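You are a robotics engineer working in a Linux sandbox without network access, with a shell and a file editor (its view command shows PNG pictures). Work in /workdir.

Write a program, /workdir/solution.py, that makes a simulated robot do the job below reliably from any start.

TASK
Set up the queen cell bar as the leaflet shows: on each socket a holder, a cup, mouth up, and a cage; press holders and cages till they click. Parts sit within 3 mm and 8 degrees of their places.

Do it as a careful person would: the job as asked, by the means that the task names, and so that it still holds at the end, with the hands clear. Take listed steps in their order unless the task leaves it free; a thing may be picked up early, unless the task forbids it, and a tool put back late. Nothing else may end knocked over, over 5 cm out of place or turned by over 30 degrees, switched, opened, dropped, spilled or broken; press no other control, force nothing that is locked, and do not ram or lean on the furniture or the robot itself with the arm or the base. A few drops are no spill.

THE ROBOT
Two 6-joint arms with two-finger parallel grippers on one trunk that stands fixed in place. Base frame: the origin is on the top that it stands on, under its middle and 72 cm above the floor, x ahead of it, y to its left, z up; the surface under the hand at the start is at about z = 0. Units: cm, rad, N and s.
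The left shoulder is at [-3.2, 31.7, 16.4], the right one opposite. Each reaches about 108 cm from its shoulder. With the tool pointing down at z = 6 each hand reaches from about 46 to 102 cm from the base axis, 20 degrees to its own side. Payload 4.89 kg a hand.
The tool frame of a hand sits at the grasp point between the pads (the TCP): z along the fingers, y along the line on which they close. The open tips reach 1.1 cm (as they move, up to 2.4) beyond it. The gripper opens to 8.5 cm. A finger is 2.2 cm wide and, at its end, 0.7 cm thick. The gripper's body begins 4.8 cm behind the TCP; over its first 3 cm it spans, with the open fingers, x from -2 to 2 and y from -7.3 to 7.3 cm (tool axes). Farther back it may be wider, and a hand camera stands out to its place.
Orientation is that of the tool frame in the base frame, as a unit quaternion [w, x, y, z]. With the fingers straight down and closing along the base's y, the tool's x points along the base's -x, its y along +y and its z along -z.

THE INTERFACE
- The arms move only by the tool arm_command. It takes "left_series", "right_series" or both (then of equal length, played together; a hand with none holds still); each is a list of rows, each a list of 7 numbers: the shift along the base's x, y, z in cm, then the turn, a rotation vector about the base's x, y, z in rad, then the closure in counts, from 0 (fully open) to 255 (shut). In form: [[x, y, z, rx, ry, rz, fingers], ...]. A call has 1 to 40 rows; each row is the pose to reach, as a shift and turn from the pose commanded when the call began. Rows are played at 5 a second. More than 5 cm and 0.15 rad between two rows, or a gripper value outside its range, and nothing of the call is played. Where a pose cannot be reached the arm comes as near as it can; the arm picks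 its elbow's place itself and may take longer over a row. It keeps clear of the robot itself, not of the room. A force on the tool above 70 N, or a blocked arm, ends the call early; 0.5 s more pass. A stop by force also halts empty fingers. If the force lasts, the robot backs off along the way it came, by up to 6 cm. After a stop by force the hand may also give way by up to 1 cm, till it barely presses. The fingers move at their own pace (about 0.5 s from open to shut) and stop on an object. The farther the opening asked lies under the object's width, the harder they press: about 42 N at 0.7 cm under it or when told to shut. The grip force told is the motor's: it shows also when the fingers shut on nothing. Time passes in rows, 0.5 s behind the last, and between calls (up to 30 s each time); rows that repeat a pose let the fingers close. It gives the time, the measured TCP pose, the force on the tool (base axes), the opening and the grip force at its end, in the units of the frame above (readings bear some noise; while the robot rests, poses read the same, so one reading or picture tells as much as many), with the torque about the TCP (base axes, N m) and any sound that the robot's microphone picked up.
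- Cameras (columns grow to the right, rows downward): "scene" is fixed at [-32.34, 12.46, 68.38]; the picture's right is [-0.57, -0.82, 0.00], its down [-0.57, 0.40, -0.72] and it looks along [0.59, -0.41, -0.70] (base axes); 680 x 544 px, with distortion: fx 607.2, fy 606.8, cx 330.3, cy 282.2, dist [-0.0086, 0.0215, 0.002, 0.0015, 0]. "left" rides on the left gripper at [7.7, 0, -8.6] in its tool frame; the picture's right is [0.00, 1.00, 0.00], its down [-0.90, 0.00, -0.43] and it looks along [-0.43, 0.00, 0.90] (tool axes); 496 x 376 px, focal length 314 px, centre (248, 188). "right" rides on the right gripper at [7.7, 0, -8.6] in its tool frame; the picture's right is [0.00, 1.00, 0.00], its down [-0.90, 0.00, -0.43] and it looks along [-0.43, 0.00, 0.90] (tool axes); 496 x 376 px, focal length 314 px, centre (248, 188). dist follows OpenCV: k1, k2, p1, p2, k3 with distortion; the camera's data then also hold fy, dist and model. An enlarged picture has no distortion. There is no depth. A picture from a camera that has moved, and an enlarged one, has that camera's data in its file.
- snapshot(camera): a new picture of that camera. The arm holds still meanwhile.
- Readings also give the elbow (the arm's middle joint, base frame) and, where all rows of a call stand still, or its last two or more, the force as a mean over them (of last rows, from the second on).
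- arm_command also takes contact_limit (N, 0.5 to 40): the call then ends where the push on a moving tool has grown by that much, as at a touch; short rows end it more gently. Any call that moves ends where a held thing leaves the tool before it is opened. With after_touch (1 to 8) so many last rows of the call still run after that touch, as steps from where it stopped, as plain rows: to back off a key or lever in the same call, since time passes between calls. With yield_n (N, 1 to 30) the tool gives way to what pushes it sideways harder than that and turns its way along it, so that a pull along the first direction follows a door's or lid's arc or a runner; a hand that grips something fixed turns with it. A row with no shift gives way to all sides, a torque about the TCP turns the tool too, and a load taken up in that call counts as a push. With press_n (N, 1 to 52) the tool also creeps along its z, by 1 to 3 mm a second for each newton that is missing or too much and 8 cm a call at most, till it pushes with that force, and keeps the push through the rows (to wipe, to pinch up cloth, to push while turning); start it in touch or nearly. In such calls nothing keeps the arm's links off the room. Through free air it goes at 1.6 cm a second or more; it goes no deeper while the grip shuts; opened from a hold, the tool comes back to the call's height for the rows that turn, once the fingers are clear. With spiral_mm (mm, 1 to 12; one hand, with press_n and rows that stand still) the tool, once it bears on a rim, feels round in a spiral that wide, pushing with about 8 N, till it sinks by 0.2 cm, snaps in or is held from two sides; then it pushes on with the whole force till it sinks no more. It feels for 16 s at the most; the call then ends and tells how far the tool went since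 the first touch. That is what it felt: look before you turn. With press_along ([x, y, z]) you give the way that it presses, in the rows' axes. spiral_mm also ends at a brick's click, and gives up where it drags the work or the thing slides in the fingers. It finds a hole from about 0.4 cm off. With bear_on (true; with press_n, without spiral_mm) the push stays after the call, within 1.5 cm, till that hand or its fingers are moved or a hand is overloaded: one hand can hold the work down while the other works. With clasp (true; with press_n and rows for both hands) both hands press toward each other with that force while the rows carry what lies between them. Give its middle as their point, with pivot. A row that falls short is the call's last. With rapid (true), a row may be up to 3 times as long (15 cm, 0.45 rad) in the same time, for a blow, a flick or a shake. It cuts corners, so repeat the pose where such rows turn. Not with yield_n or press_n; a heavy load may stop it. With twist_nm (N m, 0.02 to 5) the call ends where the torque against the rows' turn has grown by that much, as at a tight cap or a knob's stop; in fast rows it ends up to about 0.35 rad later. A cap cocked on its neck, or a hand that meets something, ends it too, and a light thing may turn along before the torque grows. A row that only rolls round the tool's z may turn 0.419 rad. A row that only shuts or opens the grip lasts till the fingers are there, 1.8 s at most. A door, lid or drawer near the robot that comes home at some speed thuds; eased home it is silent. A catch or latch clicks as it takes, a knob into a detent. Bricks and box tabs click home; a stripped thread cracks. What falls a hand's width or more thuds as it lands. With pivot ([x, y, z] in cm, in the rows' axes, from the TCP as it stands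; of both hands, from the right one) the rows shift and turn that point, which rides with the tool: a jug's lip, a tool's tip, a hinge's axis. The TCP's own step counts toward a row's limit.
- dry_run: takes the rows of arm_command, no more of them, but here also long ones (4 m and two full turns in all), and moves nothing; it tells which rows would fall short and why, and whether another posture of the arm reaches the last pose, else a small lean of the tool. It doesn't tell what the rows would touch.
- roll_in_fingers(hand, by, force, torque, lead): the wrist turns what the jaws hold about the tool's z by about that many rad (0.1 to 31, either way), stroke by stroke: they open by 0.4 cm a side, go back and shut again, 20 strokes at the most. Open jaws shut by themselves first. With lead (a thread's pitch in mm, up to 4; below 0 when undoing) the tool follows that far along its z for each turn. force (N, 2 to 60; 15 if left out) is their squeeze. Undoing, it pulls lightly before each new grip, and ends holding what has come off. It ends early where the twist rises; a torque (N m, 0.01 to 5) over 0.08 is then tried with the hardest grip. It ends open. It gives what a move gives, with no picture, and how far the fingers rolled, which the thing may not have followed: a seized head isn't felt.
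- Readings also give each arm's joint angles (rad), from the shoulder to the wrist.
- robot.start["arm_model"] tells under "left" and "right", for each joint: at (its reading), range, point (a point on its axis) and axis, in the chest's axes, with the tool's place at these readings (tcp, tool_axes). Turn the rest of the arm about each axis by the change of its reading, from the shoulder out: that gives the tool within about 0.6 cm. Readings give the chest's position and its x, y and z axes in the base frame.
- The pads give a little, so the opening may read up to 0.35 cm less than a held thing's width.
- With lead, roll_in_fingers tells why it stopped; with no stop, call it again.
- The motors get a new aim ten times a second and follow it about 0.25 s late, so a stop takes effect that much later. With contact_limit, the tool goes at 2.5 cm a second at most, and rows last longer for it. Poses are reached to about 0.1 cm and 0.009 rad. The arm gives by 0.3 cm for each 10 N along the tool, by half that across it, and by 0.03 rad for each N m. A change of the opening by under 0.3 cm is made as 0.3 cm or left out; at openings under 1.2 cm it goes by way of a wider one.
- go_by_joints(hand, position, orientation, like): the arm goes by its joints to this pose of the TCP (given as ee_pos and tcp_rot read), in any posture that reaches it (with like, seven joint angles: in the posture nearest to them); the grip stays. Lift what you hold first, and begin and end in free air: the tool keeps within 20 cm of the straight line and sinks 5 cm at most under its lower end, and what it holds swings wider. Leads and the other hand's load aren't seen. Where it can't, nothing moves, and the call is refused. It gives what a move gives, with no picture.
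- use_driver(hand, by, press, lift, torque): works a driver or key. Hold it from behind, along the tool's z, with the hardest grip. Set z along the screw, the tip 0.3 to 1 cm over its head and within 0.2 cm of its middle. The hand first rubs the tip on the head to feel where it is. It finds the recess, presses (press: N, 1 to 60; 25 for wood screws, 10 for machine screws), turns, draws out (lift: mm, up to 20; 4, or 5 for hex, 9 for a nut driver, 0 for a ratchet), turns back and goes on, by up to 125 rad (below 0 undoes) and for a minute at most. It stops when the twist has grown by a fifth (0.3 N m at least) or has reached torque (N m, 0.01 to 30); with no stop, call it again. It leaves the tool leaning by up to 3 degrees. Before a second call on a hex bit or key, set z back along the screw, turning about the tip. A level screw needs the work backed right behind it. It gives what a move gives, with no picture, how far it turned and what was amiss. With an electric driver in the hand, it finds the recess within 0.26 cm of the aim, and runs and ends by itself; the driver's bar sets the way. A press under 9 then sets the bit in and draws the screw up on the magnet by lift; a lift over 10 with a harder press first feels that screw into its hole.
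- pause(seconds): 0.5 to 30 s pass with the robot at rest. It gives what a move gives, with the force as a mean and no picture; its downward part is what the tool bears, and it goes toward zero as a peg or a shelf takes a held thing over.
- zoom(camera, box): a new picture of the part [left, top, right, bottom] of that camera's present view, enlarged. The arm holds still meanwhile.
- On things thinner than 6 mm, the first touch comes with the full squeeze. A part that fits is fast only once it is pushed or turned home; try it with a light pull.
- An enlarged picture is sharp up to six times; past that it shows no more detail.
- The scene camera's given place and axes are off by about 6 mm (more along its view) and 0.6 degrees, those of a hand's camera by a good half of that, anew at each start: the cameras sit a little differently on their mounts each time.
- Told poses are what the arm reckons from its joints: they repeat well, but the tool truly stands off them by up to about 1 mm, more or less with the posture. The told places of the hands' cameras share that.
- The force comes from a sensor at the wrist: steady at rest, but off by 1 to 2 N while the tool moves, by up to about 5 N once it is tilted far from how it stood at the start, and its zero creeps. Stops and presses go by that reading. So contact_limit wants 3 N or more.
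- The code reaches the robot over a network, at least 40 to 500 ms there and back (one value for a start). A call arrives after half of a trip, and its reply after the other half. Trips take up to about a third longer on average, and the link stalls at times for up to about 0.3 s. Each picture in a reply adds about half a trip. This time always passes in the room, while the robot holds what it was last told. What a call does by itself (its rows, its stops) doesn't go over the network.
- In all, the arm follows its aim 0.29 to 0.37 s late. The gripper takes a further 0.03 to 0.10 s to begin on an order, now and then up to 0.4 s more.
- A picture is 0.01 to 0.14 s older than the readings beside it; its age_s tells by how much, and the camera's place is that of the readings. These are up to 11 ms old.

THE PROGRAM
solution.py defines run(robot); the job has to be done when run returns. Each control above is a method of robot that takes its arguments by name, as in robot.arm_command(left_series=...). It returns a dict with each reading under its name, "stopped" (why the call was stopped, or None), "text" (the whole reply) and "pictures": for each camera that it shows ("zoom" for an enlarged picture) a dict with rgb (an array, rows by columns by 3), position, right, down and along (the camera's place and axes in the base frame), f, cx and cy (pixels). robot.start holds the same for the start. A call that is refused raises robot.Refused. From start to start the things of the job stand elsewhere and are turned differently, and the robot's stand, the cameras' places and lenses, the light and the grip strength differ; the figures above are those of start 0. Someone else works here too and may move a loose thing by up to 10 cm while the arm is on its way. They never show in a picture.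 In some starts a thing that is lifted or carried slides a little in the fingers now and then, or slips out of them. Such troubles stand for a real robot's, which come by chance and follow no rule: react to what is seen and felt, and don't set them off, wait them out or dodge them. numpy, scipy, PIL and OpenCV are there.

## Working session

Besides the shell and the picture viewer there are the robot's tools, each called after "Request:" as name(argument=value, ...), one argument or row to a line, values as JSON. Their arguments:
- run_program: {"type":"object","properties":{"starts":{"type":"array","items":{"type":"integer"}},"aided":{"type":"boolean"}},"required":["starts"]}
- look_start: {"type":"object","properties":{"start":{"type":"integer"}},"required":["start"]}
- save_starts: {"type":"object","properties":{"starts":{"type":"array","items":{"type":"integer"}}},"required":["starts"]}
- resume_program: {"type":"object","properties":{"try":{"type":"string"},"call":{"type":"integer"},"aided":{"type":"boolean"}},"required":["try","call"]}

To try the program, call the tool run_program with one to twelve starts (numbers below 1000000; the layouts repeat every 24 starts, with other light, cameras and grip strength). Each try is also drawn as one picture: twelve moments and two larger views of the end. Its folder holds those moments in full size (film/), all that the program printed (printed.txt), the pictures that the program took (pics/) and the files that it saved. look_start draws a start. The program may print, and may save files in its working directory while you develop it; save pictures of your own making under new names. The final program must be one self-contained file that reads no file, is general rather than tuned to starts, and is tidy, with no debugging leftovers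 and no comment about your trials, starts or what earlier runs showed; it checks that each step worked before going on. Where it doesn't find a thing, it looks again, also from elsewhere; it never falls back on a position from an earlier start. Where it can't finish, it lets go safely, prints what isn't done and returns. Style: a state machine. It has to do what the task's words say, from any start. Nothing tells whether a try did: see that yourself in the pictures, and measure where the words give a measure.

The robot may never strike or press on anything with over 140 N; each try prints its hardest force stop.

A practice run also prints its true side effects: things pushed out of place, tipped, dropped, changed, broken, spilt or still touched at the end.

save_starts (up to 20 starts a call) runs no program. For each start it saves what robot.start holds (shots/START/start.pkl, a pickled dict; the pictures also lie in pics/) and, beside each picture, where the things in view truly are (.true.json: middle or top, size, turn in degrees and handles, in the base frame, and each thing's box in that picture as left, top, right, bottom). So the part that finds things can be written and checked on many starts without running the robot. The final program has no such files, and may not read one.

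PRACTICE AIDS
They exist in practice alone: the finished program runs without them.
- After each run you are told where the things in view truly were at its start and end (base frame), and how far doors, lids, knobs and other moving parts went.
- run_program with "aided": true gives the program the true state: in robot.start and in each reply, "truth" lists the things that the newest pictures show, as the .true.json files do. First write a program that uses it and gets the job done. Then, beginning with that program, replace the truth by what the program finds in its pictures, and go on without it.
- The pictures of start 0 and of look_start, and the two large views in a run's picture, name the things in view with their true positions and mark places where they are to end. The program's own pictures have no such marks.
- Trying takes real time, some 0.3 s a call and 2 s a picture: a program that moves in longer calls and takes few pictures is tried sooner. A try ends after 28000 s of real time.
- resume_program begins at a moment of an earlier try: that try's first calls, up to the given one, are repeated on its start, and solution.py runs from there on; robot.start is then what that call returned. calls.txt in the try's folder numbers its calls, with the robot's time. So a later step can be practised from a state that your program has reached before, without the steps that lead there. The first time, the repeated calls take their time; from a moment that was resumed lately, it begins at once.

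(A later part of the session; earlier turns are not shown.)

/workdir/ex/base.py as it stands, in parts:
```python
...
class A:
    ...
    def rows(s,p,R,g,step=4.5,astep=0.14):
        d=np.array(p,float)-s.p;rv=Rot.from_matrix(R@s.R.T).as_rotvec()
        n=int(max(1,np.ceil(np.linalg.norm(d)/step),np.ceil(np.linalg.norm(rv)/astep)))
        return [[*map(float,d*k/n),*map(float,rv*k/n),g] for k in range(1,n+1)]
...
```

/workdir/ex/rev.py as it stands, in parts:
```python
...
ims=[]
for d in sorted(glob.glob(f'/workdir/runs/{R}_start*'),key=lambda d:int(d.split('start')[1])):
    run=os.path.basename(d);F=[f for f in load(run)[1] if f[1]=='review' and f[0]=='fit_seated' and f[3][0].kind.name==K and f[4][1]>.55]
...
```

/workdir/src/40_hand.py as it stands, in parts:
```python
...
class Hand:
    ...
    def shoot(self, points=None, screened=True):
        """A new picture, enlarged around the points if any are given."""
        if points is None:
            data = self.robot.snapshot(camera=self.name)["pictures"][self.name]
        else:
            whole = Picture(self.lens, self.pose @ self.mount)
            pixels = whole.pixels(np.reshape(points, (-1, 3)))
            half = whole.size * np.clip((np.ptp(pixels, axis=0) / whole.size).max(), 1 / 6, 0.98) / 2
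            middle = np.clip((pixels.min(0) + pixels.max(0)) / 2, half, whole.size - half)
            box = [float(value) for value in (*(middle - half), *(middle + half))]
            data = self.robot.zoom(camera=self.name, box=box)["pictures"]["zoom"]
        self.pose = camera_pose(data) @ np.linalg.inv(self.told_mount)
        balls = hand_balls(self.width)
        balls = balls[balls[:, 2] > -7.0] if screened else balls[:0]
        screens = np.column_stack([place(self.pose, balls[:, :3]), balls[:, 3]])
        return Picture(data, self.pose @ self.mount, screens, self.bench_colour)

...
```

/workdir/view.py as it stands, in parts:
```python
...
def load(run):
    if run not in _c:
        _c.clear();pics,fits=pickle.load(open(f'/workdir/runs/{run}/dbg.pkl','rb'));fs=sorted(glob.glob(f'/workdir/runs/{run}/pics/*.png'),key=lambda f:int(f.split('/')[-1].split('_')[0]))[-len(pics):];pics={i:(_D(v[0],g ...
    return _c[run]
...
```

```bash
cd /workdir; export OMP_NUM_THREADS=1; ls runs/027_start108 runs/027_start108/pics | head -14; cat > ex/rev2.py <<'E'
import sys,glob,os,cv2,numpy as np,re
R=sys.argv[1];rows={'cup':[],'cage':[]}
for d in sorted(glob.glob(f'/workdir/runs/{R}_start*'),key=lambda d:int(d.split('start')[1])):
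    calls=[l.split()[3] for l in open(d+'/calls.txt') if re.match(r'\d+ ',l)]
    idx=[i for i,c in enumerate(calls) if c in('zoom','snapshot')]
    fs=sorted(glob.glob(d+'/pics/*.png'),key=lambda f:int(os.path.basename(f).split('_')[0]))[-len(idx):];F=dict(zip(idx,fs))
    s=''.join(c[0] for c in calls);M=[m for m in re.finditer('az{4,}',s)]
    print(d[-3:],[(m.start(),len(m.group())-1) for m in M],len(s))
    for K,m in zip(rows,M[-2:]):
        for i in range(m.start()+1,m.start()+5):
            im=cv2.imread(F[i]);h,w=im.shape[:2];r=int(h*(.3 if K=='cup' else .5))
            im=cv2.resize(im[h//2-r:h//2+r,w//2-r:w//2+r],(130,130),interpolation=cv2.INTER_AREA)
            cv2.putText(im,d[-3:],(2,12),0,.4,(255,255,0),1);rows[K].append(im)
ims=rows['cup']+rows['cage']
while len(ims)%12: ims.append(0*ims[0])
cv2.imwrite('/workdir/v/final.png',np.vstack([np.hstack(ims[i:i+12]) for i in range(0,len(ims),12)]))
E
python3 ex/rev2.py 027
```

```text
runs/027_start108:
calls.txt
film
film.png
pics
printed.txt
solution.py

runs/027_start108/pics:
000_left.json
000_left.png
000_right.json
000_right.png
000_scene.json
108 [(261, 4), (379, 4)] 385
109 [(259, 4), (413, 4)] 419
110 [(319, 4), (443, 4)] 449
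111 [(232, 4), (335, 4)] 343
112 [(217, 4), (339, 4)] 347
113 [(247, 4), (365, 4)] 371
114 [(240, 4), (367, 4)] 375
115 [(350, 4), (483, 4)] 489
116 [(237, 4), (355, 4)] 363
117 [(274, 4), (390, 4)] 396
118 [(304, 4), (431, 4)] 437
119 [(303, 4), (428, 4)] 434
```

View /workdir/v/final.png

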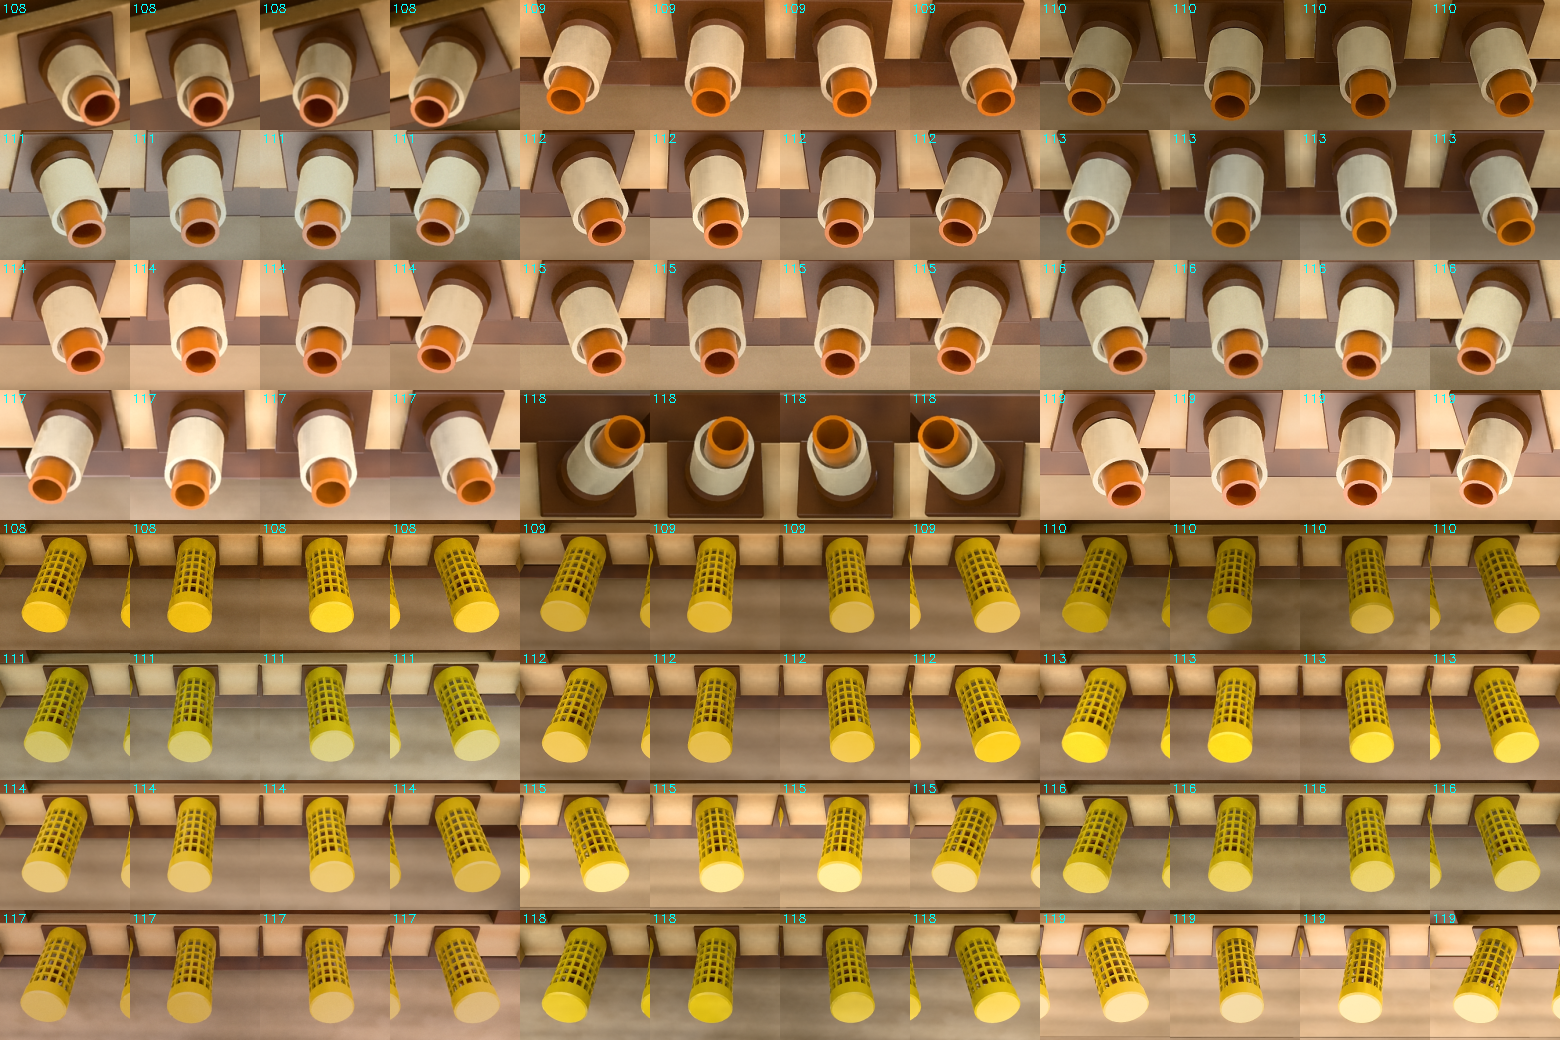

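```bash
cd /workdir; md5sum solution.py runs/027_start108/solution.py; grep -c 'left the tool' runs/027_*/printed.txt | grep -v ':0'
```

```text
332a95f5ee59d2f7f8bed6f42b369b9c  solution.py
332a95f5ee59d2f7f8bed6f42b369b9c  runs/027_start108/solution.py
runs/027_start109/printed.txt:1
runs/027_start115/printed.txt:1
runs/027_start119/printed.txt:1
```

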